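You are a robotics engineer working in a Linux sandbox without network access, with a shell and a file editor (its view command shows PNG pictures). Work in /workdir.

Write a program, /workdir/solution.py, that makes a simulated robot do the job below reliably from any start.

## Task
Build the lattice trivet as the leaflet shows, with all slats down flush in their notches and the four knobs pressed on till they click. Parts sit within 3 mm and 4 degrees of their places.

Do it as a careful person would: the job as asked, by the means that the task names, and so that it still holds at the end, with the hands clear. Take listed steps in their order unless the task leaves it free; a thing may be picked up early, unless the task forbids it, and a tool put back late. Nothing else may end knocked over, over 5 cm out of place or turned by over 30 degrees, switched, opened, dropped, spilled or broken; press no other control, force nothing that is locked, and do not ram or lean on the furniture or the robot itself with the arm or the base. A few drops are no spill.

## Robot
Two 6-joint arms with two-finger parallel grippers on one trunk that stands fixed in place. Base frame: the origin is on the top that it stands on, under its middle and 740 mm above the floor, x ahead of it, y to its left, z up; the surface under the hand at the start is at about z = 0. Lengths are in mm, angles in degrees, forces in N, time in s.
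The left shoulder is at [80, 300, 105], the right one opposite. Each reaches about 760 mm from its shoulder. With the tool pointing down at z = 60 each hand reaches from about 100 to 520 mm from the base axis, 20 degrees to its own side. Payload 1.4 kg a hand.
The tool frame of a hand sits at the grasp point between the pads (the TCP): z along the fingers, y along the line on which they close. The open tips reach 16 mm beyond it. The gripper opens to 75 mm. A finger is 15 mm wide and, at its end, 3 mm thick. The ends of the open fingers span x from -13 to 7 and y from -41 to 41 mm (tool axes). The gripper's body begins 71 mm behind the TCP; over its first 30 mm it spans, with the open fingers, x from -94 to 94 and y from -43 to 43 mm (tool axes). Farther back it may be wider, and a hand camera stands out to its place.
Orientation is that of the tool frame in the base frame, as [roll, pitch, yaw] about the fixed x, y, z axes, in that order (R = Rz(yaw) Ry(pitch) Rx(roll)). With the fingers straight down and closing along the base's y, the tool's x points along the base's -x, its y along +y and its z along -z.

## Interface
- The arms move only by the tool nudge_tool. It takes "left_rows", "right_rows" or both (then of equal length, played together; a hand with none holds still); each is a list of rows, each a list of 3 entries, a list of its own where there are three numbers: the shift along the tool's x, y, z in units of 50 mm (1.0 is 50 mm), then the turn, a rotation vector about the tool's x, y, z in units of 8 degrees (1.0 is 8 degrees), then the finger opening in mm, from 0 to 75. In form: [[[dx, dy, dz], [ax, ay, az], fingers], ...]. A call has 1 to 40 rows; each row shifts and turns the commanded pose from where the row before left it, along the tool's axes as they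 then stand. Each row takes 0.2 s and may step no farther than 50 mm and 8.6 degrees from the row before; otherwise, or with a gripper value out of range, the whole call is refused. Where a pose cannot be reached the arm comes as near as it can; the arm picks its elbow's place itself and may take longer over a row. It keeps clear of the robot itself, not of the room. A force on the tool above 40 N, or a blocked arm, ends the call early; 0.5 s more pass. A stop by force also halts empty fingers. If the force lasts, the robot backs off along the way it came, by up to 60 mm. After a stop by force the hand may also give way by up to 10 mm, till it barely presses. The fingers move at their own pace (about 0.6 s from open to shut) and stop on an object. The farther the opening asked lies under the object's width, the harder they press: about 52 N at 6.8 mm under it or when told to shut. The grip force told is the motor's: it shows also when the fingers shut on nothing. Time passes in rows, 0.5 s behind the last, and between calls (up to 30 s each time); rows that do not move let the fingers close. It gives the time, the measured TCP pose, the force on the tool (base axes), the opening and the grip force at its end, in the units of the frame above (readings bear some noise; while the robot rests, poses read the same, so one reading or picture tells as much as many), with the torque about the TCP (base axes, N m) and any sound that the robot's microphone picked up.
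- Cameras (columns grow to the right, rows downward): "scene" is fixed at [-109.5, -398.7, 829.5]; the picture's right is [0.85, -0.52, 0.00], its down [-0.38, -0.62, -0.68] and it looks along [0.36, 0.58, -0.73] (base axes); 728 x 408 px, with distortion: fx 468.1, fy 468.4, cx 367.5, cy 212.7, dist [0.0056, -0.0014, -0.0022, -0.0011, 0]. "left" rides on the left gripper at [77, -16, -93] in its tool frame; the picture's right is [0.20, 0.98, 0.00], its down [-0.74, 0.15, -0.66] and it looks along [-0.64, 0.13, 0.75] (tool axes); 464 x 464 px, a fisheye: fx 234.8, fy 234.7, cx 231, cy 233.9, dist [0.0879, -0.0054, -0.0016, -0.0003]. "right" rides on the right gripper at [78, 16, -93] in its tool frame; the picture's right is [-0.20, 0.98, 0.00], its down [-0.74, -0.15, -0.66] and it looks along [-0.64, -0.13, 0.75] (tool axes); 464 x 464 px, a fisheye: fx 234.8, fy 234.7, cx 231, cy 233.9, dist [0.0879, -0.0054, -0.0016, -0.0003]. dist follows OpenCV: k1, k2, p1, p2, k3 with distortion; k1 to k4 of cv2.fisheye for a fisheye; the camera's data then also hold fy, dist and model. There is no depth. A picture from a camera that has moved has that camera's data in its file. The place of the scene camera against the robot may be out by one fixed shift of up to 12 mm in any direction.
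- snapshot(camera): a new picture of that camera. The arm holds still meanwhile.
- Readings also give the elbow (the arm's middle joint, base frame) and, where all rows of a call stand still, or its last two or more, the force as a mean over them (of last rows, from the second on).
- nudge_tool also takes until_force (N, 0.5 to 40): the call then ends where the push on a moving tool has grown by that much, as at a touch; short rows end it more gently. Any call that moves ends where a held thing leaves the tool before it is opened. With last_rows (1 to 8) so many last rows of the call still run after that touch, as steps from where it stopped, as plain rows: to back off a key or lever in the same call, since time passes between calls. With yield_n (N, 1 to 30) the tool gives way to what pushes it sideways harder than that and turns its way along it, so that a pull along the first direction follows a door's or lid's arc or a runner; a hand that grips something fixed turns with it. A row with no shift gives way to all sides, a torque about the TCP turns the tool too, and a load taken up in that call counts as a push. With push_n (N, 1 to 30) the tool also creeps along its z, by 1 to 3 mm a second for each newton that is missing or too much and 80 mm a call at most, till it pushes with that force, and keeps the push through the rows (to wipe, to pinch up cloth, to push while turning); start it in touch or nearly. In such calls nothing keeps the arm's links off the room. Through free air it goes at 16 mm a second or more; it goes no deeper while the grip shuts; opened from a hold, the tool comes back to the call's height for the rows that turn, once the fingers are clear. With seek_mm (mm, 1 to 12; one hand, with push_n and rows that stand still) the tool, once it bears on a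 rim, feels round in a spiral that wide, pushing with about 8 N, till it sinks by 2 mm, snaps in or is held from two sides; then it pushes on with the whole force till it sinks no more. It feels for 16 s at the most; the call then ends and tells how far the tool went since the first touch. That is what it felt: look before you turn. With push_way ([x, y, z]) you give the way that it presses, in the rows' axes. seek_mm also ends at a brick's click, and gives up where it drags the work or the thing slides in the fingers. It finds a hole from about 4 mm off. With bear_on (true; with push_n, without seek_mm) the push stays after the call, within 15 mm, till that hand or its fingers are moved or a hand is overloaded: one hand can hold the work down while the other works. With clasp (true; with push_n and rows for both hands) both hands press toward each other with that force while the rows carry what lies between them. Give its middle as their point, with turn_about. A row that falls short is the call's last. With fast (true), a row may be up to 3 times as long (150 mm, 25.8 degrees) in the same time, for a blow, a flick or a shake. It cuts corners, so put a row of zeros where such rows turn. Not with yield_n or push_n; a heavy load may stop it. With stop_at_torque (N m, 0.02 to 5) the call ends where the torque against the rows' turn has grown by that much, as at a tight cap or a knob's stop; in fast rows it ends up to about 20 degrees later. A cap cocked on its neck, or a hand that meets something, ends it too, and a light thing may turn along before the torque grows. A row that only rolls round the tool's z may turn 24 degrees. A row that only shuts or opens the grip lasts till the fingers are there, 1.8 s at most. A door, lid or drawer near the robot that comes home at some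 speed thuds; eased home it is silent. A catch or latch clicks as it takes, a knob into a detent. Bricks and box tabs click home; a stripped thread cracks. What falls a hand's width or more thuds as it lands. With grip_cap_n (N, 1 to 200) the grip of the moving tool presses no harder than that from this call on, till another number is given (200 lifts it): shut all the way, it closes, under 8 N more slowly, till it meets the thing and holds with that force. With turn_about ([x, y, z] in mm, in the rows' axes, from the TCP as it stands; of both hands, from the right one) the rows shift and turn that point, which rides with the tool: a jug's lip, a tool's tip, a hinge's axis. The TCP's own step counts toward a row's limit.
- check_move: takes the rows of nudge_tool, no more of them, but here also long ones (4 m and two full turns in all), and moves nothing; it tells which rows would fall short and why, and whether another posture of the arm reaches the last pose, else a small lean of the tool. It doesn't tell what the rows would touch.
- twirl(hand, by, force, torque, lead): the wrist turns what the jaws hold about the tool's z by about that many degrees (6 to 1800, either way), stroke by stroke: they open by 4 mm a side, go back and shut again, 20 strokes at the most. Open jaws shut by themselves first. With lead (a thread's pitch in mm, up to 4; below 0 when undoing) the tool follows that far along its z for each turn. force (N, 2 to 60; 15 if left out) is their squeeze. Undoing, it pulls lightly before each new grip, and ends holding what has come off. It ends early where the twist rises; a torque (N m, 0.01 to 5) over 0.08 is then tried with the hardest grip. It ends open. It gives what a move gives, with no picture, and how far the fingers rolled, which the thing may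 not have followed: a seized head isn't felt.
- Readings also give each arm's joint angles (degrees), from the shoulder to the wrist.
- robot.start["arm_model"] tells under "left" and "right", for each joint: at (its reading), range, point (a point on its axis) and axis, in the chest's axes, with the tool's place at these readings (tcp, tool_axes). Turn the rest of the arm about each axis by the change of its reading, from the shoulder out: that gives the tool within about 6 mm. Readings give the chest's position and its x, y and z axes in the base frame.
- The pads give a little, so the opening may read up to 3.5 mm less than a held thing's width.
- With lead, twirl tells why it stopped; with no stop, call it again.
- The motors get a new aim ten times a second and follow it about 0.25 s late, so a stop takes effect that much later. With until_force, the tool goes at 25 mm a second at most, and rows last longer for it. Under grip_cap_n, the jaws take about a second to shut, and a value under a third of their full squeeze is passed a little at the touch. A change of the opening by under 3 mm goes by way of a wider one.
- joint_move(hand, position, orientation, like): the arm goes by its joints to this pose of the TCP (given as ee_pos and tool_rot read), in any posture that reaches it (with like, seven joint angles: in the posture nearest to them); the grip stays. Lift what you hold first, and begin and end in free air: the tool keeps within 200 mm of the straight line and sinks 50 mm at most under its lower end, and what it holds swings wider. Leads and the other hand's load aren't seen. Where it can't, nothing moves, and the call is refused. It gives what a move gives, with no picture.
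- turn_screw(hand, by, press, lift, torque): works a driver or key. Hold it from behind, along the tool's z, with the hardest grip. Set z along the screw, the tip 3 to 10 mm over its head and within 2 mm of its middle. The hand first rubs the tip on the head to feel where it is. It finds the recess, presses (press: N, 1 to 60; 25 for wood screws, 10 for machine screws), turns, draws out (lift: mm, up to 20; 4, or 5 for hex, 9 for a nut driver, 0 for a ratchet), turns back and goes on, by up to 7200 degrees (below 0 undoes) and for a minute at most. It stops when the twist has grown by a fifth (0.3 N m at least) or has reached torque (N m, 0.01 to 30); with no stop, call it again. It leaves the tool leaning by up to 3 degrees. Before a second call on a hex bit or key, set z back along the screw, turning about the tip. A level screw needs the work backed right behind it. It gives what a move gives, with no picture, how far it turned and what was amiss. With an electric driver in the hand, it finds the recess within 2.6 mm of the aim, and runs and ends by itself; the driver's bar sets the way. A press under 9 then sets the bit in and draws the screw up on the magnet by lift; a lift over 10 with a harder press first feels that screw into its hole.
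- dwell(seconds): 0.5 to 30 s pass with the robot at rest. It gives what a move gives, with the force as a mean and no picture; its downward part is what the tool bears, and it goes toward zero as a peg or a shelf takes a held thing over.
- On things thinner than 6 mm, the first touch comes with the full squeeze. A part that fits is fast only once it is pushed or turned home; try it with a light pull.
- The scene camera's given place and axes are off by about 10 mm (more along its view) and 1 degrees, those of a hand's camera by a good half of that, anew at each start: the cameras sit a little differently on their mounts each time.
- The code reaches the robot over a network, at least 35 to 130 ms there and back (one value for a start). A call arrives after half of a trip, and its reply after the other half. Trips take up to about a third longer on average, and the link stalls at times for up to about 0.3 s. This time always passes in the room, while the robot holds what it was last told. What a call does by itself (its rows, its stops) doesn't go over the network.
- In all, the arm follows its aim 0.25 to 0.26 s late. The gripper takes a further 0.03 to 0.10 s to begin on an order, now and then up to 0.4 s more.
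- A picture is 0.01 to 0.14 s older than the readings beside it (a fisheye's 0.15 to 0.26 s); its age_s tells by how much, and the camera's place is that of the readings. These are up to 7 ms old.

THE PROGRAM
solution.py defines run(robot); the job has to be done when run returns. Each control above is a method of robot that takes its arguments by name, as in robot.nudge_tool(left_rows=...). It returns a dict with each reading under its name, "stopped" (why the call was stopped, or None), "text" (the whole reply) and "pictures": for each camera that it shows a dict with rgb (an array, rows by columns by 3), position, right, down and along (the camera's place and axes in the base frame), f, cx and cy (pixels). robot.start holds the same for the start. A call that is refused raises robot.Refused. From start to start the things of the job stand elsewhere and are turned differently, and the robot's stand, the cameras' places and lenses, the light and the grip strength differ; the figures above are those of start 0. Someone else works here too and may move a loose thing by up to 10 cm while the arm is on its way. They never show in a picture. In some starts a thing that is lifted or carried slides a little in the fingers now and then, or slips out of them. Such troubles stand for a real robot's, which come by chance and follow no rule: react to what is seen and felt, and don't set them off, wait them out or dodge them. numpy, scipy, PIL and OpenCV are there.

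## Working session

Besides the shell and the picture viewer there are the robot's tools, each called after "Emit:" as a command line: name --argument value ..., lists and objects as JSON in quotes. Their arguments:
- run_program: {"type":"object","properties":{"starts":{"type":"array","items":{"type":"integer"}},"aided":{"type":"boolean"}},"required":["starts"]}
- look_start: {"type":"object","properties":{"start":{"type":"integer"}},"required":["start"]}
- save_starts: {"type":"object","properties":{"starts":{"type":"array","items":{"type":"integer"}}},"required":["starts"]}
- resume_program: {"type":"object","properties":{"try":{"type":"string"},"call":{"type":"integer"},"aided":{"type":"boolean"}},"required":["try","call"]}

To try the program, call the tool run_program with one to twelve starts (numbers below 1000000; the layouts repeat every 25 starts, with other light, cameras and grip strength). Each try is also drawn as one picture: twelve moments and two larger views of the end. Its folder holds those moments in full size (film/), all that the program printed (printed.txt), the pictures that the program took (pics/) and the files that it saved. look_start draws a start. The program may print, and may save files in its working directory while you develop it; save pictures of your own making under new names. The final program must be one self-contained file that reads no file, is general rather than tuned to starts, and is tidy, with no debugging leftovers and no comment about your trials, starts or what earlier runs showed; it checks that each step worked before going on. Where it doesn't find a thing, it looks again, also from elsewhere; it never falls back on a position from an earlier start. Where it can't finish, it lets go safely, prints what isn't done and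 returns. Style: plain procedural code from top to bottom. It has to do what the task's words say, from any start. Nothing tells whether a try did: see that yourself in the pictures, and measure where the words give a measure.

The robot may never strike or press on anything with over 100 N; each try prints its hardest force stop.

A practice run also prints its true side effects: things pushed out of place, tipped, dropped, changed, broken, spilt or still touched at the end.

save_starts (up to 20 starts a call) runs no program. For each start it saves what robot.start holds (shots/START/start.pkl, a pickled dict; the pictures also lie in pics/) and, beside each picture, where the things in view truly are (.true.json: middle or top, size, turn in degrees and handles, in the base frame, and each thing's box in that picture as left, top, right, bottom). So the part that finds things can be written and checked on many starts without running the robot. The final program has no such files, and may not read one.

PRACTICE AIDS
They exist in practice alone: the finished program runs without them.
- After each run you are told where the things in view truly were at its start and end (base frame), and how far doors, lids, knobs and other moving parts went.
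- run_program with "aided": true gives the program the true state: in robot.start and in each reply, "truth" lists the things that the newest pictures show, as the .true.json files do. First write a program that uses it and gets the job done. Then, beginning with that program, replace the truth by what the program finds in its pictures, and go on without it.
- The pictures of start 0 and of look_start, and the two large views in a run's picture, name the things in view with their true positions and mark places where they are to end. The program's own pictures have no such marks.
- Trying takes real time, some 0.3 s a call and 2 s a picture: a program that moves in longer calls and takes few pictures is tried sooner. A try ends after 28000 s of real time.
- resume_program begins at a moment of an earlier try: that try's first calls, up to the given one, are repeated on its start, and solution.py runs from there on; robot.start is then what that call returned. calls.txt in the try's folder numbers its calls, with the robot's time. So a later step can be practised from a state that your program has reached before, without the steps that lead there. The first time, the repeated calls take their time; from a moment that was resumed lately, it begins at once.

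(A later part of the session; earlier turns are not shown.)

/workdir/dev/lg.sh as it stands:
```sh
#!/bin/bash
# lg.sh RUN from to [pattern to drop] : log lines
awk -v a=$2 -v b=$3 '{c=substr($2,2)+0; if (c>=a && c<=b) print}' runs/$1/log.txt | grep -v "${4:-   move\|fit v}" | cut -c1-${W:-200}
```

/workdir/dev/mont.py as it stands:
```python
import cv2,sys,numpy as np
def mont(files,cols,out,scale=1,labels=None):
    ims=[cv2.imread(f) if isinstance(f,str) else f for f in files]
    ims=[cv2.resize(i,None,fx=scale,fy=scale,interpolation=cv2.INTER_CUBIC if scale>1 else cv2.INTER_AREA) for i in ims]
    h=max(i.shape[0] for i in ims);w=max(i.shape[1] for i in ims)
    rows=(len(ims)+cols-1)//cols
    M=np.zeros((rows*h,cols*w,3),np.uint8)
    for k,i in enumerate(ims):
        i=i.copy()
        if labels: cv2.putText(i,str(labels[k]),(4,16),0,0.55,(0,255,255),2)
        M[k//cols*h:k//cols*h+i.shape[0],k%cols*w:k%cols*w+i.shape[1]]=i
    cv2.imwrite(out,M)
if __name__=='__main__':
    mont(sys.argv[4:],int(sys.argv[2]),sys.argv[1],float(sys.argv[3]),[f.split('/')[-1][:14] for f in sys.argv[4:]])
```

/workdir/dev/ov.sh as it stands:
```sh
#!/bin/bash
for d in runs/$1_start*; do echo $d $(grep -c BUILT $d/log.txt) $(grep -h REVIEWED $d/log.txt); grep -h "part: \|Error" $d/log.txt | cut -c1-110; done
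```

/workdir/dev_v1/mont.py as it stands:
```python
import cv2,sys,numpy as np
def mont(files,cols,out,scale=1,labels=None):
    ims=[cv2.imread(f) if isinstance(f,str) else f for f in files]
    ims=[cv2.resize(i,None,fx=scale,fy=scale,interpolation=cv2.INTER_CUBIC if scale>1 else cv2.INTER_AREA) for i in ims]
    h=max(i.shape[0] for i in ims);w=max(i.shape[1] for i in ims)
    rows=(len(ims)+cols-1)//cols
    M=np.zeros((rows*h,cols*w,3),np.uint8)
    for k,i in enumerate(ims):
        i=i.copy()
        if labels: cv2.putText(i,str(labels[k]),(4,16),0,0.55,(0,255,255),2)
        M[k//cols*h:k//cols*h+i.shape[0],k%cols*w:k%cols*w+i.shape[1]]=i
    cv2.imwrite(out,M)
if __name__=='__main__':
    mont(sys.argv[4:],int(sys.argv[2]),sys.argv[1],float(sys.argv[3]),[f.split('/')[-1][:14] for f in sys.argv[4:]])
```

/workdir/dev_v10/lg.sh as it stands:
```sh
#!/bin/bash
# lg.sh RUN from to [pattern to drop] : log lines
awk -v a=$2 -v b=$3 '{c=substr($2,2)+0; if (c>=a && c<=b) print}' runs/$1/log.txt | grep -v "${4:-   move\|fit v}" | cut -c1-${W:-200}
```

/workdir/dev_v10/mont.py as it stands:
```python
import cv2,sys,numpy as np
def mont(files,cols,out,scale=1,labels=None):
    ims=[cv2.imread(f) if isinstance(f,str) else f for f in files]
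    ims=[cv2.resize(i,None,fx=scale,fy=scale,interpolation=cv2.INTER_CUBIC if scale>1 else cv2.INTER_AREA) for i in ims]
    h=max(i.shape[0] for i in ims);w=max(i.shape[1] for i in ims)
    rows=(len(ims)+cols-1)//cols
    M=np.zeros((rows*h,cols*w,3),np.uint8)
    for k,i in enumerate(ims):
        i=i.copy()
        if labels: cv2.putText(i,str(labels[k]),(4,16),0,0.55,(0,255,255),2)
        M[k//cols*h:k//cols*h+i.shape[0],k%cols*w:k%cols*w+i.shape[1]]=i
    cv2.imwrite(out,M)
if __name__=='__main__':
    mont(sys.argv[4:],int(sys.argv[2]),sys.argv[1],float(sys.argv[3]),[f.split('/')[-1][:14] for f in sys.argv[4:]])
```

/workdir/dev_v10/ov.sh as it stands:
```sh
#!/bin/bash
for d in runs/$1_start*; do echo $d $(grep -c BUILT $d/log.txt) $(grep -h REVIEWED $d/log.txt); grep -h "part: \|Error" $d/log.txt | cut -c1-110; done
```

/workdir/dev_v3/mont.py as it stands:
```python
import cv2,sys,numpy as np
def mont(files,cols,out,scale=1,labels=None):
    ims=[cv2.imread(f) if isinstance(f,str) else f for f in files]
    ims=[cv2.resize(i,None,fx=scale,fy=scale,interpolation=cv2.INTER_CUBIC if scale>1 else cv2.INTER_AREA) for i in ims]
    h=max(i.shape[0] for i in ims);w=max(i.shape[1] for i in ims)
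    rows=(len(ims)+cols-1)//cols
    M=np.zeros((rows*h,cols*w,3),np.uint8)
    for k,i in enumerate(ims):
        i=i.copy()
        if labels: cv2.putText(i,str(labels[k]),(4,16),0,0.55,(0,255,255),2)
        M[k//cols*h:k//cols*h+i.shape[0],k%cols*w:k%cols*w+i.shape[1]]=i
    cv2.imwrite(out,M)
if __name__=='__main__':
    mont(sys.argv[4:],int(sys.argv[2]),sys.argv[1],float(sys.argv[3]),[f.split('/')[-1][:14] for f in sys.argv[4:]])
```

Emit:
run_program --starts '[601,702,704,713,716,720,722,723,724,711,715,721]' --aided true

```text
start 601: the program ran to its end; ended at 867 s after 501 calls; force stops 0; side effects: none; picture: runs/037_start601/film.png
truly, at the start (base frame, mm): trivet frame middle [322.0, 195.0, 18.0], turned -137.0 degrees; long slat middle [394.0, 498.0, 10.0], turned -157.0 degrees; long slat middle [508.0, 470.0, 10.0], turned -126.0 degrees; long slat middle [530.0, 378.0, 10.0], turned -132.0 degrees; long slat middle [600.0, 384.0, 10.0], turned -131.0 degrees; short slat middle [108.0, 6.0, 10.0], turned -43.0 degrees; short slat middle [219.0, 68.0, 10.0], turned -48.0 degrees; short slat middle [208.0, 34.0, 10.0], turned -45.0 degrees; short slat middle [170.0, -158.0, 10.0], turned -40.0 degrees; short slat middle [214.0, -39.0, 10.0], turned -52.0 degrees; corner knob middle [712.0, 337.0, 11.0], turned 34.0 degrees; corner knob middle [613.0, 330.0, 11.0], turned 47.0 degrees; corner knob middle [583.0, 291.0, 11.0], turned 44.0 degrees; corner knob middle [548.0, 235.0, 11.0], turned 52.0 degrees; tall glass middle [240.0, -422.0, 75.0], turned -115.0 degrees; art brush middle [249.0, -442.0, 126.0], turned -65.0 degrees
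truly, at the end (base frame, mm): trivet frame middle [322.0, 195.0, 18.0], turned -137.0 degrees; long slat middle [285.0, 235.0, 18.0], turned -137.0 degrees; long slat middle [358.0, 156.0, 18.0], turned -137.0 degrees; long slat middle [334.0, 182.0, 18.0], turned -137.0 degrees; long slat middle [310.0, 208.0, 18.0], turned -137.0 degrees; short slat middle [378.0, 247.0, 18.0], turned -47.0 degrees; short slat middle [294.0, 170.0, 18.0], turned -47.0 degrees; short slat middle [322.0, 195.0, 18.0], turned -47.0 degrees; short slat middle [350.0, 221.0, 18.0], turned -47.0 degrees; short slat middle [266.0, 144.0, 18.0], turned -47.0 degrees; corner knob middle [177.0, 185.0, 39.0], turned 38.0 degrees; corner knob middle [300.0, 51.0, 39.0], turned -47.0 degrees; corner knob middle [468.0, 205.0, 39.0], turned 14.0 degrees; corner knob middle [344.0, 339.0, 39.0], turned 94.0 degrees; art brush middle [258.0, -416.0, 125.0], turned -20.0 degrees; art brush middle [261.0, -429.0, 126.0], turned -17.0 degrees

start 702: the program ran to its end; ended at 962 s after 560 calls; force stops 0; side effects: none; picture: runs/037_start702/film.png
truly, at the start (base frame, mm): trivet frame middle [344.0, 180.0, 18.0], turned -132.0 degrees; long slat middle [398.0, 487.0, 10.0], turned -134.0 degrees; long slat middle [481.0, 457.0, 10.0], turned -121.0 degrees; long slat middle [521.0, 406.0, 10.0], turned -137.0 degrees; long slat middle [583.0, 384.0, 10.0], turned -137.0 degrees; short slat middle [140.0, -15.0, 10.0], turned -39.0 degrees; short slat middle [243.0, 56.0, 10.0], turned -43.0 degrees; short slat middle [212.0, 16.0, 10.0], turned -41.0 degrees; short slat middle [129.0, -105.0, 10.0], turned -60.0 degrees; short slat middle [177.0, 3.0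, 10.0], turned -45.0 degrees; corner knob middle [683.0, 353.0, 11.0], turned 28.0 degrees; corner knob middle [672.0, 302.0, 11.0], turned 52.0 degrees; corner knob middle [612.0, 300.0, 11.0], turned 62.0 degrees; corner knob middle [528.0, 231.0, 11.0], turned 35.0 degrees; art brush middle [258.0, -416.0, 125.0], turned -20.0 degrees; art brush middle [261.0, -429.0, 126.0], turned -17.0 degrees
truly, at the end (base frame, mm): trivet frame middle [345.0, 180.0, 18.0], turned -131.0 degrees; long slat middle [385.0, 145.0, 18.0], turned -131.0 degrees; long slat middle [358.0, 168.0, 18.0], turned -131.0 degrees; long slat middle [331.0, 192.0, 18.0], turned -131.0 degrees; long slat middle [304.0, 216.0, 18.0], turned -131.0 degrees; short slat middle [395.0, 237.0, 18.0], turned -41.0 degrees; short slat middle [320.0, 152.0, 18.0], turned -41.0 degrees; short slat middle [295.0, 123.0, 18.0], turned -41.0 degrees; short slat middle [370.0, 209.0, 18.0], turned -41.0 degrees; short slat middle [345.0, 181.0, 18.0], turned -41.0 degrees; corner knob middle [338.0, 34.0, 39.0], turned -44.0 degrees; corner knob middle [201.0, 155.0, 39.0], turned 98.0 degrees; corner knob middle [489.0, 205.0, 39.0], turned 32.0 degrees; corner knob middle [352.0, 326.0, 39.0], turned 46.0 degrees; art brush middle [258.0, -416.0, 125.0], turned -20.0 degrees; art brush middle [261.0, -429.0, 126.0], turned -17.0 degrees

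start 704: the program ran to its end; ended at 820 s after 471 calls; force stops 0; side effects: none; picture: runs/037_start704/film.png
truly, at the start (base frame, mm): trivet frame middle [375.0, 175.0, 18.0], turned -137.0 degrees; long slat middle [381.0, 410.0, 10.0], turned -149.0 degrees; long slat middle [517.0, 452.0, 10.0], turned -131.0 degrees; long slat middle [530.0, 410.0, 10.0], turned -134.0 degrees; long slat middle [601.0, 403.0, 10.0], turned -138.0 degrees; short slat middle [70.0, 54.0, 10.0], turned -51.0 degrees; short slat middle [262.0, 47.0, 10.0], turned -48.0 degrees; short slat middle [220.0, 17.0, 10.0], turned -39.0 degrees; short slat middle [209.0, -154.0, 10.0], turned -12.0 degrees; short slat middle [177.0, 3.0, 10.0], turned -45.0 degrees; corner knob middle [636.0, 367.0, 11.0], turned 22.0 degrees; corner knob middle [685.0, 253.0, 11.0], turned 48.0 degrees; corner knob middle [578.0, 308.0, 11.0], turned 41.0 degrees; corner knob middle [485.0, 299.0, 11.0], turned 26.0 degrees; art brush middle [258.0, -416.0, 125.0], turned -20.0 degrees; art brush middle [261.0, -429.0, 126.0], turned -17.0 degrees
truly, at the end (base frame, mm): trivet frame middle [376.0, 175.0, 18.0], turned -138.0 degrees; long slat middle [412.0, 135.0, 18.0], turned -138.0 degrees; long slat middle [388.0, 162.0, 18.0], turned -138.0 degrees; long slat middle [363.0, 189.0, 18.0], turned -138.0 degrees; long slat middle [339.0, 215.0, 18.0], turned -138.0 degrees; short slat middle [432.0, 226.0, 18.0], turned -48.0 degrees; short slat middle [348.0, 150.0, 18.0], turned -48.0 degrees; short slat middle [319.0, 124.0, 18.0], turned -48.0 degrees; short slat middle [404.0, 201.0, 18.0], turned 132.0 degrees; short slat middle [375.0, 175.0,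 18.0], turned -48.0 degrees; corner knob middle [353.0, 31.0, 39.0], turned -29.0 degrees; corner knob middle [230.0, 165.0, 39.0], turned 9.0 degrees; corner knob middle [521.0, 185.0, 39.0], turned 20.0 degrees; corner knob middle [398.0, 319.0, 39.0], turned 136.0 degrees; art brush middle [258.0, -416.0, 125.0], turned -20.0 degrees; art brush middle [261.0, -429.0, 126.0], turned -17.0 degrees

start 713: the program ran to its end; ended at 1118 s after 702 calls; force stops 2, the hardest at 45 N; side effects: green table jar of brushes art brush1 was pushed out of place; picture: runs/037_start713/film.png
truly, at the start (base frame, mm): trivet frame middle [335.0, 194.0, 18.0], turned -127.0 degrees; long slat middle [457.0, 491.0, 10.0], turned -104.0 degrees; long slat middle [531.0, 416.0, 10.0], turned -135.0 degrees; long slat middle [549.0, 384.0, 10.0], turned -136.0 degrees; long slat middle [612.0, 381.0, 10.0], turned -139.0 degrees; short slat middle [103.0, 10.0, 10.0], turned -46.0 degrees; short slat middle [237.0, 53.0, 10.0], turned -43.0 degrees; short slat middle [223.0, 15.0, 10.0], turned -44.0 degrees; short slat middle [149.0, -149.0, 10.0], turned -73.0 degrees; short slat middle [190.0, -23.0, 10.0], turned -45.0 degrees; corner knob middle [728.0, 277.0, 11.0], turned 59.0 degrees; corner knob middle [642.0, 297.0, 11.0], turned 52.0 degrees; corner knob middle [646.0, 217.0, 11.0], turned 12.0 degrees; corner knob middle [546.0, 162.0, 11.0], turned 31.0 degrees; art brush middle [258.0, -416.0, 125.0], turned -20.0 degrees; art brush middle [261.0, -429.0, 126.0], turned -17.0 degrees
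truly, at the end (base frame, mm): trivet frame middle [335.0, 194.0, 18.0], turned -127.0 degrees; long slat middle [377.0, 162.0, 18.0], turned -127.0 degrees; long slat middle [349.0, 183.0, 18.0], turned -127.0 degrees; long slat middle [320.0, 205.0, 18.0], turned -127.0 degrees; long slat middle [291.0, 227.0, 18.0], turned -127.0 degrees; short slat middle [380.0, 255.0, 18.0], turned -37.0 degrees; short slat middle [311.0, 164.0, 18.0], turned -37.0 degrees; short slat middle [289.0, 133.0, 18.0], turned -37.0 degrees; short slat middle [357.0, 224.0, 18.0], turned -37.0 degrees; short slat middle [335.0, 194.0, 18.0], turned -37.0 degrees; corner knob middle [193.0, 158.0, 39.0], turned 91.0 degrees; corner knob middle [476.0, 230.0, 39.0], turned 25.0 degrees; corner knob middle [338.0, 48.0, 39.0], turned 51.0 degrees; corner knob middle [331.0, 340.0, 39.0], turned 169.0 degrees; art brush middle [254.0, -428.0, 121.0], turned -54.0 degrees; art brush middle [249.0, -443.0, 125.0], turned -98.0 degrees

start 716: the program ran to its end; ended at 805 s after 458 calls; force stops 0; side effects: none; picture: runs/037_start716/film.png
truly, at the start (base frame, mm): trivet frame middle [365.0, 179.0, 18.0], turned -133.0 degrees; long slat middle [490.0, 438.0, 10.0], turned -131.0 degrees; long slat middle [390.0, 461.0, 10.0], turned -137.0 degrees; long slat middle [543.0, 390.0, 10.0], turned -144.0 degrees; long slat middle [606.0, 357.0, 10.0], turned -134.0 degrees; short slat middle [217.0, -106.0, 10.0], turned -41.0 degrees; short slat middle [256.0, 46.0, 10.0], turned -44.0 degrees; short slat middle [229.0, 13.0, 10.0], turned -47.0 degrees; short slat middle [169.0, -157.0, 10.0], turned -57.0 degrees; short slat middle [175.0, 9.0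, 10.0], turned -51.0 degrees; corner knob middle [684.0, 375.0, 11.0], turned 40.0 degrees; corner knob middle [638.0, 330.0, 11.0], turned 38.0 degrees; corner knob middle [581.0, 277.0, 11.0], turned 32.0 degrees; corner knob middle [557.0, 243.0, 11.0], turned 53.0 degrees; art brush middle [258.0, -416.0, 125.0], turned -20.0 degrees; art brush middle [261.0, -429.0, 126.0], turned -17.0 degrees
truly, at the end (base frame, mm): trivet frame middle [366.0, 179.0, 18.0], turned -133.0 degrees; long slat middle [379.0, 167.0, 18.0], turned -133.0 degrees; long slat middle [405.0, 142.0, 18.0], turned -133.0 degrees; long slat middle [353.0, 191.0, 18.0], turned -133.0 degrees; long slat middle [326.0, 216.0, 18.0], turned -133.0 degrees; short slat middle [418.0, 235.0, 18.0], turned -43.0 degrees; short slat middle [340.0, 151.0, 18.0], turned -43.0 degrees; short slat middle [314.0, 124.0, 18.0], turned -43.0 degrees; short slat middle [392.0, 207.0, 18.0], turned -43.0 degrees; short slat middle [366.0, 179.0, 18.0], turned -43.0 degrees; corner knob middle [222.0, 158.0, 39.0], turned -118.0 degrees; corner knob middle [355.0, 34.0, 39.0], turned 5.0 degrees; corner knob middle [510.0, 201.0, 39.0], turned 14.0 degrees; corner knob middle [377.0, 325.0, 39.0], turned -178.0 degrees; art brush middle [258.0, -416.0, 125.0], turned -20.0 degrees; art brush middle [261.0, -429.0, 126.0], turned -17.0 degrees

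start 720: the program ran to its end; ended at 825 s after 457 calls; force stops 0; side effects: none; picture: runs/037_start720/film.png
truly, at the start (base frame, mm): trivet frame middle [387.0, 161.0, 18.0], turned -135.0 degrees; long slat middle [325.0, 434.0, 10.0], turned -107.0 degrees; long slat middle [411.0, 380.0, 10.0], turned -138.0 degrees; long slat middle [527.0, 420.0, 10.0], turned -135.0 degrees; long slat middle [670.0, 280.0, 10.0], turned -135.0 degrees; short slat middle [123.0, -7.0, 10.0], turned -53.0 degrees; short slat middle [159.0, 140.0, 10.0], turned -47.0 degrees; short slat middle [228.0, 15.0, 10.0], turned -49.0 degrees; short slat middle [160.0, -129.0, 10.0], turned -43.0 degrees; short slat middle [179.0, -2.0, 10.0], turned -45.0 degrees; corner knob middle [716.0, 241.0, 11.0], turned 58.0 degrees; corner knob middle [643.0, 168.0, 11.0], turned 66.0 degrees; corner knob middle [601.0, 145.0, 11.0], turned 51.0 degrees; corner knob middle [568.0, 278.0, 11.0], turned 56.0 degrees; art brush middle [258.0, -416.0, 125.0], turned -20.0 degrees; art brush middle [261.0, -429.0, 126.0], turned -17.0 degrees
truly, at the end (base frame, mm): trivet frame middle [387.0, 160.0, 18.0], turned -135.0 degrees; long slat middle [425.0, 122.0, 18.0], turned -135.0 degrees; long slat middle [400.0, 148.0, 18.0], turned -135.0 degrees; long slat middle [375.0, 173.0, 18.0], turned -135.0 degrees; long slat middle [349.0, 199.0, 18.0], turned -135.0 degrees; short slat middle [441.0, 214.0, 18.0], turned -45.0 degrees; short slat middle [360.0, 133.0, 18.0], turned -45.0 degrees; short slat middle [333.0, 107.0, 18.0], turned -45.0 degrees; short slat middle [414.0, 187.0, 18.0], turned -45.0 degrees; short slat middle [387.0, 160.0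, 18.0], turned -45.0 degrees; corner knob middle [242.0, 144.0, 39.0], turned -126.0 degrees; corner knob middle [371.0, 15.0, 39.0], turned 43.0 degrees; corner knob middle [532.0, 177.0, 39.0], turned 42.0 degrees; corner knob middle [404.0, 305.0, 39.0], turned 156.0 degrees; art brush middle [258.0, -416.0, 125.0], turned -20.0 degrees; art brush middle [261.0, -429.0, 126.0], turned -17.0 degrees

start 722: the program ran to its end; ended at 692 s after 407 calls; force stops 0; side effects: none; picture: runs/037_start722/film.png
truly, at the start (base frame, mm): trivet frame middle [343.0, 202.0, 18.0], turned -131.0 degrees; long slat middle [380.0, 481.0, 10.0], turned -118.0 degrees; long slat middle [527.0, 424.0, 10.0], turned -137.0 degrees; long slat middle [485.0, 455.0, 10.0], turned -137.0 degrees; long slat middle [575.0, 408.0, 10.0], turned -129.0 degrees; short slat middle [147.0, -14.0, 10.0], turned -48.0 degrees; short slat middle [210.0, 93.0, 10.0], turned -48.0 degrees; short slat middle [234.0, 10.0, 10.0], turned -43.0 degrees; short slat middle [132.0, -89.0, 10.0], turned -63.0 degrees; short slat middle [185.0, 6.0, 10.0], turned -49.0 degrees; corner knob middle [713.0, 313.0, 11.0], turned 57.0 degrees; corner knob middle [504.0, 268.0, 11.0], turned 55.0 degrees; corner knob middle [581.0, 308.0, 11.0], turned 8.0 degrees; corner knob middle [542.0, 239.0, 11.0], turned 31.0 degrees; art brush middle [258.0, -416.0, 125.0], turned -20.0 degrees; tall glass middle [240.0, -422.0, 75.0], turned -115.0 degrees
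truly, at the end (base frame, mm): trivet frame middle [344.0, 202.0, 18.0], turned -131.0 degrees; long slat middle [384.0, 167.0, 18.0], turned -131.0 degrees; long slat middle [330.0, 213.0, 18.0], turned -131.0 degrees; long slat middle [357.0, 190.0, 18.0], turned -131.0 degrees; long slat middle [302.0, 237.0, 18.0], turned -131.0 degrees; short slat middle [393.0, 260.0, 18.0], turned -41.0 degrees; short slat middle [319.0, 173.0, 18.0], turned -41.0 degrees; short slat middle [294.0, 144.0, 18.0], turned -41.0 degrees; short slat middle [368.0, 231.0, 18.0], turned -41.0 degrees; short slat middle [343.0, 202.0, 18.0], turned -41.0 degrees; corner knob middle [200.0, 175.0, 39.0], turned 103.0 degrees; corner knob middle [349.0, 348.0, 39.0], turned 175.0 degrees; corner knob middle [487.0, 229.0, 39.0], turned -27.0 degrees; corner knob middle [338.0, 56.0, 39.0], turned -41.0 degrees; art brush middle [258.0, -416.0, 125.0], turned -20.0 degrees; art brush middle [261.0, -429.0, 126.0], turned -17.0 degrees

start 723: the program ran to its end; ended at 891 s after 514 calls; force stops 0; side effects: none; picture: runs/037_start723/film.png
truly, at the start (base frame, mm): trivet frame middle [327.0, 196.0, 18.0], turned -140.0 degrees; long slat middle [477.0, 452.0, 10.0], turned -131.0 degrees; long slat middle [507.0, 408.0, 10.0], turned -138.0 degrees; long slat middle [581.0, 409.0, 10.0], turned -135.0 degrees; long slat middle [622.0, 269.0, 10.0], turned -133.0 degrees; short slat middle [185.0, -58.0, 10.0], turned -42.0 degrees; short slat middle [204.0, 84.0, 10.0], turned -47.0 degrees; short slat middle [208.0, 34.0, 10.0], turned -45.0 degrees; short slat middle [146.0, -136.0, 10.0], turned -28.0 degrees; short slat middle [141.0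, 36.0, 10.0], turned -45.0 degrees; corner knob middle [659.0, 366.0, 11.0], turned 62.0 degrees; corner knob middle [497.0, 269.0, 11.0], turned 14.0 degrees; corner knob middle [577.0, 339.0, 11.0], turned 18.0 degrees; corner knob middle [552.0, 291.0, 11.0], turned 33.0 degrees; art brush middle [258.0, -416.0, 125.0], turned -20.0 degrees; art brush middle [261.0, -429.0, 126.0], turned -17.0 degrees
truly, at the end (base frame, mm): trivet frame middle [328.0, 194.0, 18.0], turned -140.0 degrees; long slat middle [363.0, 153.0, 18.0], turned -140.0 degrees; long slat middle [340.0, 181.0, 18.0], turned -140.0 degrees; long slat middle [316.0, 208.0, 18.0], turned -140.0 degrees; long slat middle [293.0, 235.0, 18.0], turned -140.0 degrees; short slat middle [386.0, 244.0, 18.0], turned -50.0 degrees; short slat middle [299.0, 170.0, 18.0], turned -50.0 degrees; short slat middle [270.0, 145.0, 18.0], turned -50.0 degrees; short slat middle [357.0, 219.0, 18.0], turned -50.0 degrees; short slat middle [328.0, 194.0, 18.0], turned -50.0 degrees; corner knob middle [182.0, 190.0, 39.0], turned 52.0 degrees; corner knob middle [356.0, 338.0, 39.0], turned 119.0 degrees; corner knob middle [300.0, 51.0, 39.0], turned -88.0 degrees; corner knob middle [474.0, 199.0, 39.0], turned 21.0 degrees; art brush middle [258.0, -416.0, 125.0], turned -20.0 degrees; art brush middle [261.0, -429.0, 126.0], turned -17.0 degrees

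start 724: the program ran to its end; ended at 768 s after 434 calls; force stops 0; side effects: none; picture: runs/037_start724/film.png
truly, at the start (base frame, mm): trivet frame middle [372.0, 172.0, 18.0], turned -136.0 degrees; long slat middle [347.0, 410.0, 10.0], turned -121.0 degrees; long slat middle [525.0, 469.0, 10.0], turned -126.0 degrees; long slat middle [552.0, 400.0, 10.0], turned -129.0 degrees; long slat middle [609.0, 373.0, 10.0], turned -137.0 degrees; short slat middle [144.0, -40.0, 10.0], turned -45.0 degrees; short slat middle [262.0, 55.0, 10.0], turned -40.0 degrees; short slat middle [184.0, 62.0, 10.0], turned -48.0 degrees; short slat middle [117.0, -126.0, 10.0], turned -14.0 degrees; short slat middle [191.0, -36.0, 10.0], turned -47.0 degrees; corner knob middle [729.0, 310.0, 11.0], turned 6.0 degrees; corner knob middle [660.0, 270.0, 11.0], turned 28.0 degrees; corner knob middle [608.0, 316.0, 11.0], turned 39.0 degrees; corner knob middle [549.0, 254.0, 11.0], turned 29.0 degrees; art brush middle [258.0, -416.0, 125.0], turned -20.0 degrees; art brush middle [261.0, -429.0, 126.0], turned -17.0 degrees
truly, at the end (base frame, mm): trivet frame middle [372.0, 171.0, 18.0], turned -136.0 degrees; long slat middle [410.0, 133.0, 18.0], turned -136.0 degrees; long slat middle [385.0, 159.0, 18.0], turned -136.0 degrees; long slat middle [360.0, 185.0, 18.0], turned -136.0 degrees; long slat middle [335.0, 211.0, 18.0], turned -136.0 degrees; short slat middle [427.0, 224.0, 18.0], turned -46.0 degrees; short slat middle [345.0, 145.0, 18.0], turned -46.0 degrees; short slat middle [318.0, 119.0, 18.0], turned -46.0 degrees; short slat middle [399.0, 198.0, 18.0], turned -46.0 degrees; short slat middle [372.0, 172.0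, 18.0], turned -46.0 degrees; corner knob middle [227.0, 158.0, 39.0], turned 33.0 degrees; corner knob middle [353.0, 27.0, 39.0], turned -147.0 degrees; corner knob middle [518.0, 185.0, 39.0], turned 41.0 degrees; corner knob middle [391.0, 316.0, 39.0], turned 142.0 degrees; art brush middle [258.0, -416.0, 125.0], turned -20.0 degrees; art brush middle [261.0, -429.0, 126.0], turned -17.0 degrees

start 711: the program ran to its end; ended at 1465 s after 854 calls; force stops 0; side effects: none; picture: runs/037_start711/film.png
truly, at the start (base frame, mm): trivet frame middle [249.0, 230.0, 18.0], turned -87.0 degrees; long slat middle [94.0, 516.0, 10.0], turned -103.0 degrees; long slat middle [183.0, 506.0, 10.0], turned -105.0 degrees; long slat middle [265.0, 525.0, 10.0], turned -95.0 degrees; long slat middle [317.0, 509.0, 10.0], turned -92.0 degrees; short slat middle [314.0, -60.0, 10.0], turned -4.0 degrees; short slat middle [266.0, 66.0, 10.0], turned 1.0 degrees; short slat middle [218.0, 22.0, 10.0], turned 6.0 degrees; short slat middle [185.0, -139.0, 10.0], turned 24.0 degrees; short slat middle [273.0, -23.0, 10.0], turned 0.0 degrees; corner knob middle [423.0, 571.0, 11.0], turned 60.0 degrees; corner knob middle [442.0, 497.0, 11.0], turned 95.0 degrees; corner knob middle [359.0, 450.0, 11.0], turned 64.0 degrees; corner knob middle [368.0, 405.0, 11.0], turned 88.0 degrees; tall glass middle [618.0, -279.0, 75.0], turned -70.0 degrees; art brush middle [627.0, -261.0, 125.0], turned 25.0 degrees
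truly, at the end (base frame, mm): trivet frame middle [249.0, 230.0, 18.0], turned -87.0 degrees; long slat middle [195.0, 226.0, 18.0], turned 93.0 degrees; long slat middle [303.0, 233.0, 18.0], turned 93.0 degrees; long slat middle [267.0, 231.0, 18.0], turned 93.0 degrees; long slat middle [231.0, 229.0, 18.0], turned 93.0 degrees; short slat middle [244.0, 306.0, 18.0], turned 3.0 degrees; short slat middle [251.0, 192.0, 18.0], turned 3.0 degrees; short slat middle [254.0, 154.0, 18.0], turned 3.0 degrees; short slat middle [258.0, 268.0, 28.0], turned 4.0 degrees; short slat middle [249.0, 230.0, 18.0], turned 3.0 degrees; corner knob middle [423.0, 571.0, 11.0], turned 60.0 degrees; corner knob middle [442.0, 497.0, 11.0], turned 95.0 degrees; corner knob middle [359.0, 450.0, 11.0], turned 64.0 degrees; corner knob middle [368.0, 405.0, 11.0], turned 88.0 degrees; leaflet middle [537.0, 217.0, 133.0], turned -97.0 degrees

start 715: the program ran to its end; ended at 803 s after 438 calls; force stops 0; side effects: none; picture: runs/037_start715/film.png
truly, at the start (base frame, mm): trivet frame middle [242.0, 129.0, 18.0], turned -94.0 degrees; long slat middle [169.0, 415.0, 10.0], turned -91.0 degrees; long slat middle [228.0, 403.0, 10.0], turned -84.0 degrees; long slat middle [269.0, 412.0, 10.0], turned -90.0 degrees; long slat middle [297.0, 444.0, 10.0], turned -90.0 degrees; short slat middle [256.0, -173.0, 10.0], turned 4.0 degrees; short slat middle [293.0, -32.0, 10.0], turned -5.0 degrees; short slat middle [236.0, -82.0, 10.0], turned -7.0 degrees; short slat middle [267.0, -234.0, 10.0], turned -7.0 degrees; short slat middle [259.0, -125.0, 10.0], turned -1.0 degrees; corner knob middle [366.0, 459.0, 11.0], turned 92.0 degrees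; corner knob middle [368.0, 411.0, 11.0], turned 118.0 degrees; corner knob middle [370.0, 368.0, 11.0], turned 89.0 degrees; corner knob middle [342.0, 329.0, 11.0], turned 92.0 degrees; art brush middle [627.0, -361.0, 125.0], turned 25.0 degrees; tall glass middle [618.0, -379.0, 75.0], turned -70.0 degrees
truly, at the end (base frame, mm): trivet frame middle [242.0, 129.0, 18.0], turned -94.0 degrees; long slat middle [187.0, 132.0, 18.0], turned 86.0 degrees; long slat middle [295.0, 125.0, 18.0], turned 86.0 degrees; long slat middle [259.0, 128.0, 18.0], turned 86.0 degrees; long slat middle [223.0, 130.0, 18.0], turned 86.0 degrees; short slat middle [246.0, 205.0, 18.0], turned -4.0 degrees; short slat middle [239.0, 91.0, 18.0], turned -4.0 degrees; short slat middle [236.0, 53.0, 18.0], turned -4.0 degrees; short slat middle [243.0, 167.0, 18.0], turned -4.0 degrees; short slat middle [242.0, 129.0, 18.0], turned -4.0 degrees; corner knob middle [158.0, 248.0, 39.0], turned 53.0 degrees; corner knob middle [143.0, 21.0, 39.0], turned -60.0 degrees; corner knob middle [325.0, 9.0, 39.0], turned -45.0 degrees; corner knob middle [340.0, 237.0, 39.0], turned 77.0 degrees; leaflet middle [544.0, 249.0, 133.0], turned -79.0 degrees

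start 721: the program ran to its end; ended at 844 s after 458 calls; force stops 0; side effects: none; picture: runs/037_start721/film.png
truly, at the start (base frame, mm): trivet frame middle [296.0, 124.0, 18.0], turned -92.0 degrees; long slat middle [149.0, 314.0, 10.0], turned -87.0 degrees; long slat middle [210.0, 448.0, 10.0], turned -98.0 degrees; long slat middle [271.0, 403.0, 10.0], turned -95.0 degrees; long slat middle [328.0, 397.0, 10.0], turned -91.0 degrees; short slat middle [253.0, -165.0, 10.0], turned 1.0 degrees; short slat middle [307.0, -34.0, 10.0], turned -4.0 degrees; short slat middle [291.0, -80.0, 10.0], turned 5.0 degrees; short slat middle [229.0, -236.0, 10.0], turned -22.0 degrees; short slat middle [244.0, -128.0, 10.0], turned -1.0 degrees; corner knob middle [415.0, 478.0, 11.0], turned 115.0 degrees; corner knob middle [399.0, 416.0, 11.0], turned 78.0 degrees; corner knob middle [401.0, 342.0, 11.0], turned 77.0 degrees; corner knob middle [394.0, 295.0, 11.0], turned 77.0 degrees; leaflet middle [540.0, 188.0, 133.0], turned -89.0 degrees; art brush middle [627.0, -361.0, 125.0], turned 25.0 degrees
truly, at the end (base frame, mm): trivet frame middle [296.0, 124.0, 18.0], turned -92.0 degrees; long slat middle [242.0, 126.0, 18.0], turned 88.0 degrees; long slat middle [350.0, 122.0, 18.0], turned 88.0 degrees; long slat middle [314.0, 124.0, 18.0], turned 88.0 degrees; long slat middle [278.0, 125.0, 18.0], turned 88.0 degrees; short slat middle [299.0, 200.0, 18.0], turned 178.0 degrees; short slat middle [295.0, 86.0, 18.0], turned -2.0 degrees; short slat middle [293.0, 49.0, 18.0], turned -2.0 degrees; short slat middle [298.0, 162.0, 18.0], turned 178.0 degrees; short slat middle [296.0, 124.0, 18.0], turned -2.0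 degrees; corner knob middle [209.0, 242.0, 39.0], turned 41.0 degrees; corner knob middle [391.0, 235.0, 39.0], turned 76.0 degrees; corner knob middle [201.0, 14.0, 39.0], turned -74.0 degrees; corner knob middle [383.0, 7.0, 39.0], turned 58.0 degrees; leaflet middle [540.0, 188.0, 133.0], turned -89.0 degrees
```

```bash
cd /workdir; cp sol_clean_035.py solution.py; dev/ov.sh 037 | cut -c1-150; python3 dev/near.py 037 | cut -c1-220
```

```text
runs/037_start601 13 867 c501 REVIEWED 13
  64 c36 long part: the long part has gone
 258 c152 long part: no long part is in sight and within reach
runs/037_start702 13 962 c560 REVIEWED 13
runs/037_start704 13 820 c471 REVIEWED 13
runs/037_start711 8 1464 c854 REVIEWED 8
 614 c346 red part: no red part is in sight and within reach
 686 c392 red part: no red part is in sight and within reach
 761 c435 red part: the right camera does not show the frame
 840 c484 red part: no red part is in sight and within reach
 915 c530 red part: no red part is in sight and within reach
 989 c573 red part: no red part is in sight and within reach
1070 c622 red part: no red part is in sight and within reach
1145 c668 red part: no red part is in sight and within reach
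1220 c711 red part: no red part is in sight and within reach
1302 c760 red part: no red part is in sight and within reach
1378 c806 red part: no red part is in sight and within reach
1453 c849 red part: no red part is in sight and within reach
runs/037_start713 13 1118 c702 REVIEWED 13
 522 c320 red part: the red part has gone
 527 c325 red part: no red part is in sight and within reach
 594 c383 red part: there is no free way
 641 c428 red part: there is no free way
 659 c433 red part: the move was cut short: stopped in row 26 (right hand): the force on the tool passed its l
 662 c436 red part: the move was cut short: stopped in row 7 (right hand): the force on the tool passed its li
 718 c483 red part: there is no free way
1028 c652 knob part: the knob part has gone
runs/037_start715 13 802 c438 REVIEWED 13
runs/037_start716 13 805 c458 REVIEWED 13
runs/037_start720 13 825 c457 REVIEWED 13
runs/037_start721 13 844 c458 REVIEWED 13
runs/037_start722 13 692 c407 REVIEWED 13
runs/037_start723 13 891 c514 REVIEWED 13
runs/037_start724 13 767 c434 REVIEWED 13
 502 c299 knob part: the knob part has gone
looks long [(0, 7), (2, 56), (4, 1)]
looks pale [(2, 38)]
looks red [(0, 4), (2, 26), (3, 2), (6, 1)]
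looks knob [(2, 58), (4, 2)]
clicked [('False', 3), ('True', 44)]
force 2848 037_713:c667(17) 037_711:c291(13) 037_711:c319(13) 037_711:c334(13) 037_702:c170(12) 037_723:c349(12) 037_702:c551(11) 037_713:c182(11)
none long 1 037_601:c36(0)
line-up 450 037_601:c454(7) 037_702:c73(7) 037_711:c333(7) 037_722:c398(7) 037_601:c400(6) 037_702:c433(6) 037_702:c505(6) 037_702:c551(6)
placed height 118 037_723:c309(9.9) 037_711:c303(9.6) 037_723:c333(6.4) 037_720:c261(3.2) 037_723:c358(1.1) 037_711:c263(0.9) 037_720:c87(0.9) 037_702:c339(0.8)
evened 7 037_702:c97(2.8) 037_702:c136(2.0) 037_702:c263(1.6) 037_713:c142(1.5) 037_702:c198(1.3) 037_713:c212(1.3) 037_723:c139(1.2)
no click 3 037_702:c411(0) 037_702:c421(0) 037_723:c435(0)
placed none 1 037_711:c346(0)
none red 4 037_713:c320(0) 037_713:c325(0) 037_713:c325(0) 037_721:c319(0)
many looks 1 037_713:c490(6)
none knob 1 037_724:c299(0)
```

```bash
cd /workdir; export OMP_NUM_THREADS=1 OPENBLAS_NUM_THREADS=1; W=150 dev/lg.sh 037_start711 272 346 'fit v[23][0-37-9][0-9]\| parts \|LOAD\|   move' | sed 's/ frame ([^)]*)//' | tr -s ' '; python3 - <<'E'
import sys,glob; sys.path.insert(0,'dev')
from mont import mont
d='runs/037_start711/'
fs=[f for f in sorted(glob.glob(d+'v*.png')) if int(f[-8:-4]) in (303,346) or 331<int(f[-8:-4])<346]
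mont(fs,4,'dev/a.png',1,[f[-9:-4] for f in fs])
E
```

```text
 481 c273 fingers left 11.2
 481 c273 TAKEN red 11.2 [-0.99 0. 3.14 -0. -0.22 0. ]
 485 c275 HANGS [-38.11 -0.73 27.65 0.07 3.63 0.19]
 491 c279 MISS [ 0.9 -0.23 60.6 0.2 -1.27 -0.15] load [-37.72 -0.47 27.19 0.04 3.97 0.06]
 494 c281 MISS [-1.78 1. 25.01 0.13 0.25 0.14] load [-36.33 -0.27 25.7 0.02 4.34 0.03]
 498 c283 MISS [-1.63 -1.25 25.51 -0.07 1.52 0.59] load [-35.6 0.21 23.51 0.08 2.8 -0.5 ]
 501 c285 MISS [ 0.38 -0.02 25.26 0.11 -1.99 -0.55] load [-34.55 -0.14 24.58 0.03 4.9 -0.12]
 505 c287 MISS [-1.92 -0.18 24.36 0.16 -0.07 0.04] load [-32.43 -0.14 24.49 0.02 5.19 -0.09]
 508 c289 MISS [-0.5 0.68 25.04 0.02 -0.32 0.13] load [-32.18 -0.13 24.32 0.03 5.44 -0.14]
 512 c290 HEIGHT [ 0.15 -0.24 13.09]
 514 c292 MISS [-0.3 -0.11 9.17 -0.08 -0.16 0.3 ] load [-32.7 0.07 24.31 0.02 5.68 -0.29]
 514 c292 HEIGHT [-0.3 -0.11 9.17]
 517 c293 HEIGHT [-0.65 -0.25 10.11]
 519 c294 HEIGHT [-0.61 0.16 8.69]
 522 c295 HEIGHT [-1.65 -0.24 10.97]
 525 c296 HEIGHT [-1.05 -0.42 8.64]
 528 c297 HEIGHT [-1.95 -0.4 9.87]
 528 c297 HEIGHT [-1.95 -0.4 9.87]
 532 c299 fingers left 28.2
 537 c303 colour red 0.97 seen 0.48
 537 c303 PLACED red [-0.3 -0.08 8.4 0.04 -0.69 0.06]
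 545 c307 fingers left 11.5
 545 c307 TAKEN red 11.5 [-2.47 0. 1.33 0. -0.72 -0. ]
 548 c309 HANGS [-40.05 -0.09 28.53 0.03 1. -0.3 ]
 552 c313 MISS [ 0.52 -0.69 58.67 0.25 -0.62 -0.06] load [-40.11 -0.04 28.32 0.02 1.26 -0.25]
 555 c315 MISS [ 0.12 1.56 24.64 -0.19 -0.55 -0.02] load [-40.24 -0.06 28.33 0.01 1.82 -0.17]
 559 c317 MISS [ 0.62 -0.24 23.99 0.06 -0.21 -0.04] load [-40.11 -0.08 28.16 0.01 2.02 -0.13]
 562 c318 HEIGHT [ 0.13 -0.24 12.5 ]
 564 c320 MISS [-2.29 -0.26 13.79 -0.39 -6.08 -0.15] load [-36.19 -0.23 27.45 0.01 7.93 0.11]
 568 c322 MISS [-3.93 -0.97 37.02 -0.3 -2.2 -0.42] load [-34.17 0. 27.69 -0.01 3.81 0.13]
 572 c324 MISS [-0.58 -1.72 25.68 -0.08 0.03 -0.18] load [-34.14 -0.02 27.57 -0. 3.64 0.06]
 575 c326 MISS [-1.54 0.84 24.43 -0.06 0.03 0.02] load [-33.77 -0.06 27.74 -0. 3.78 0.1 ]
 579 c328 MISS [-2.17 -1.04 22.48 0.01 1.61 0.04] load [-32.16 -0.23 28.9 0.05 2.05 -0.14]
 582 c330 MISS [-1.75 -1.11 24.8 0.02 -0.73 -0.2 ] load [-30.25 -0.25 29.09 0.03 2.74 -0.03]
 586 c332 MISS [-1.27 0.06 24.64 -0.15 1.34 0.12] load [-28.65 -0.13 28.93 0.04 1.17 -0.25]
 589 c333 HEIGHT [ 0.68 -0.63 13.48]
 591 c335 MISS [-1.15 -0.06 8.63 0.01 -0.15 0.07] load [-29.17 -0.05 28.74 0.03 1.56 -0.29]
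 591 c335 HEIGHT [-1.15 -0.06 8.63]
 594 c336 HEIGHT [-1.92 -0.37 9.08]
 596 c337 HEIGHT [-1.56 -0.15 8.26]
 599 c338 HEIGHT [-2.73 -0.37 9.77]
 602 c339 HEIGHT [-2.19 -0.18 7.99]
 605 c340 HEIGHT [-3.08 -0.28 9.25]
 605 c340 HEIGHT [-3.08 -0.28 9.25]
 608 c342 fingers left 29.0
 614 c346 fit v346 n2711 hits 1463 share 0.68 [-0.04 2.27 1.56 0.56 0.06 -0.16]
 614 c346 fit v346 n2711 hits 1456 share 0.68 [-0.05 -0.72 -0.44 0.56 0.05 -0.16]
 614 c346 fit v346 n274 hits 27 share 0.18 [ 0.08 0.12 -0.55 -0.05 0.2 0.04]
 614 c346 fit v346 n275 hits 52 share 0.34 [-0.89 0.09 -0.45 -0.02 -0.18 -0.03]
 614 c346 PLACED red None
 614 c346 red part: no red part is in sight and within reach
```

View /workdir/dev/a.png

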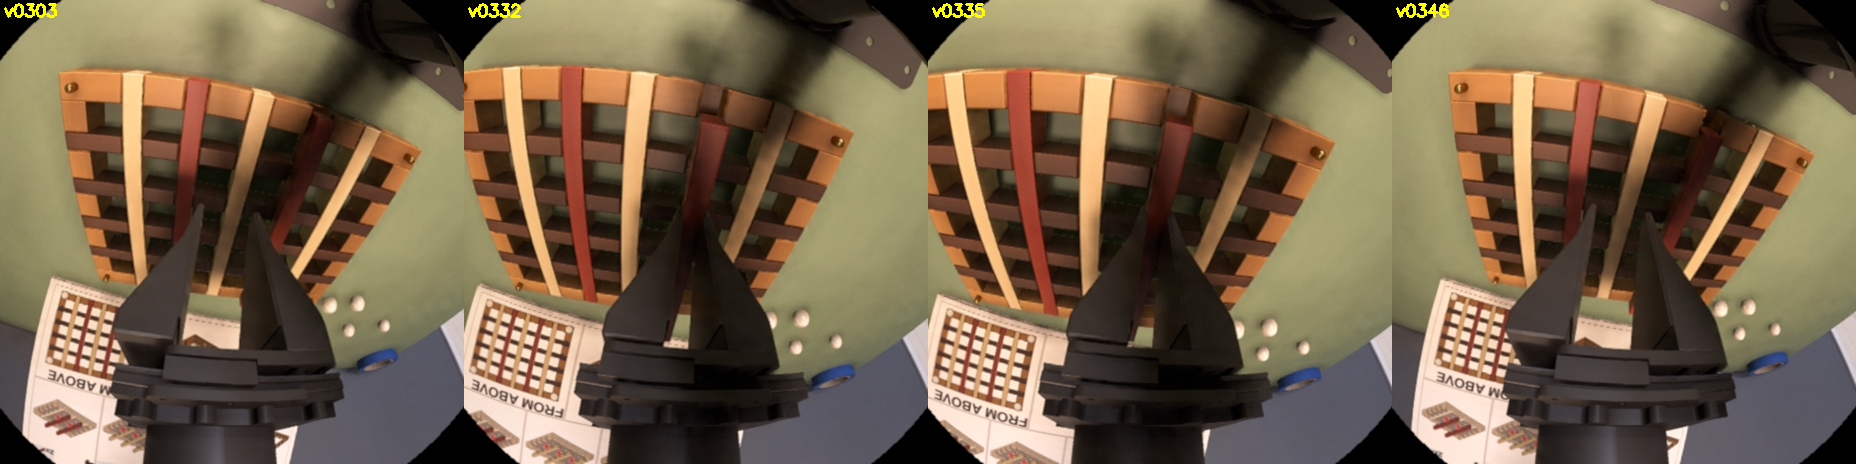

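```bash
cd /workdir; export OMP_NUM_THREADS=1 OPENBLAS_NUM_THREADS=1; W=135 dev/lg.sh 037_start713 314 500 'fit v\|LOAD\|   move\|colour' | sed 's/ frame ([^)]*)//; s/ k(.*//' | tr -s ' ' | head -48; python3 - <<'E'
import sys,glob; sys.path.insert(0,'dev')
from mont import mont
d='runs/037_start713/'
fs=[d+f for f in ('v0318.png','v0320.png','v0325.png','m0383.png')]
import os
fs=[f for f in fs if os.path.exists(f)]+[f for f in sorted(glob.glob(d+'m*.png')) if 360<int(f[-8:-4])<430][-3:]+[f for f in sorted(glob.glob(d+'v*.png')) if 430<int(f[-8:-4])<440][:2]
mont(fs,4,'dev/a.png',.9,[f[-9:-4] for f in fs])
E
```

```text
 514 c315 PLACED red [-0.92 0.02 -0.24 -0.02 0.03 0. ]
 514 c315 BUILT red
 514 c315 PLAN red left (155,-152,-72) x-34/l-15 cost 11 True cpu 0.0
 518 c318 parts r(155,-150,108)1.11
 518 c318 SEEN red (0, '(155,-151,107)', np.float64(0.2)) [0]
 518 c318 PLAN red left (155,-151,-73) x-34/l-15 cost -16 True cpu 0.0
 522 c320 SEEN red None [0]
 522 c320 take TROUBLE the red part has gone
 522 c320 red part: the red part has gone
 524 c322 parts r(160,-168,108)0.44
 524 c322 PLAN red left (160,-168,-72) x-79/l-12 cost 49 False cpu 0.1
 527 c325 parts r(162,-175,108)0.41
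 527 c325 SEEN red None [0]
 527 c325 SEEN red None [0]
 527 c325 parts
 527 c325 red part: no red part is in sight and within reach
 527 c326 parts
 566 c350 parts r(152,-252,108)0.98
 566 c350 KNOWN left [ 0.12 0.45 -0.8 0.26 2.59 -2.33 0.2 -0.1 0. ] cam [11.78 -0.69 -7.36 -0.48 0.01 -0.29] frame (339,201,5
 566 c350 PLAN red right (152,-252,108) x80/l4 cost 51 False cpu 0.0
 594 c367 parts r(158,-262,105)0.95
 594 c367 KNOWN right [ 0.61 0.62 -0.71 3.35 1.87 0.3 -0.49 0.38 -0.09] cam [-7.09 -5.56 1.58 0.03 0.46 0.09] frame (339,201,
 594 c367 PLAN red right (158,-262,105) x80/l20 cost 59 False cpu 0.0
 594 c368 check: the arm would meet the robot's body; short by 8.0 mm and 0.0 degrees; no clear posture reaches the last pose from 
 594 c368 KEYS {'right hand would fall short': "row 19, 20, 21, 22, 23, 24, 25 (row 19: the arm would meet the robot's body; sho"}
 594 c369 check: the arm would meet the robot's body; short by 7.0 mm and 0.0 degrees; no clear posture reaches the last pose from 
 594 c370 check: the arm would meet the robot's body; short by 7.0 mm and 0.0 degrees; no clear posture reaches the last pose from 
 594 c371 check: the arm would meet the robot's body; short by 8.0 mm and 0.0 degrees; no clear posture reaches the last pose from 
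 594 c372 check: the arm would meet the robot's body; short by 7.0 mm and 0.0 degrees; no clear posture reaches the last pose from 
 594 c373 check: the arm would meet the robot's body; short by 8.0 mm and 0.0 degrees; no clear posture reaches the last pose from 
 594 c374 check: the arm would meet the robot's body; short by 7.0 mm and 0.0 degrees; no clear posture reaches the last pose from 
 594 c375 check: the arm would meet the robot's body; short by 7.0 mm and 0.0 degrees; no clear posture reaches the last pose from 
 594 c376 check: the arm would meet the robot's body; short by 8.0 mm and 0.0 degrees; no clear posture reaches the last pose from 
 594 c377 check: the arm would meet the robot's body; short by 7.0 mm and 0.0 degrees; no clear posture reaches the last pose from 
 594 c378 check: the arm would meet the robot's body; short by 7.0 mm and 0.0 degrees; no clear posture reaches the last pose from 
 594 c379 check: the arm would meet the robot's body; short by 8.0 mm and 0.0 degrees; no clear posture reaches the last pose from 
 594 c380 check: the arm would meet the robot's body; short by 7.0 mm and 0.0 degrees; no clear posture reaches the last pose from 
 594 c381 check: the arm would meet the robot's body; short by 8.0 mm and 0.0 degrees; no clear posture reaches the last pose from 
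 594 c382 check: the arm would meet the robot's body; short by 8.0 mm and 0.0 degrees; no clear posture reaches the last pose from 
 594 c383 check: the arm would meet the robot's body; short by 7.0 mm and 0.0 degrees; no clear posture reaches the last pose from 
 594 c383 travel TROUBLE there is no free way
 594 c383 red part: there is no free way
 641 c412 parts r(158,-262,105)0.94
 641 c412 KNOWN left [ 0.12 0.31 -0.8 0.1 2.39 -2.25 0.25 -0.08 -0.02] cam [11.78 -0.69 -7.36 -0.48 0.01 -0.29] frame (338,200,5
 641 c412 PLAN red left (158,-262,-75) x-79/l-44 cost 59 False cpu 0.0
 641 c413 check: the arm would meet the robot's body; short by 8.0 mm and 0.0 degrees; no clear posture reaches the last pose from h
 641 c413 KEYS {'left hand would fall short': "row 15, 16, 17, 18, 19, 20, 21 (row 15: the arm would meet the robot's body; sho"}
 641 c414 check: the arm would meet the robot's body; short by 7.0 mm and 0.0 degrees; no clear posture reaches the last pose from h
```

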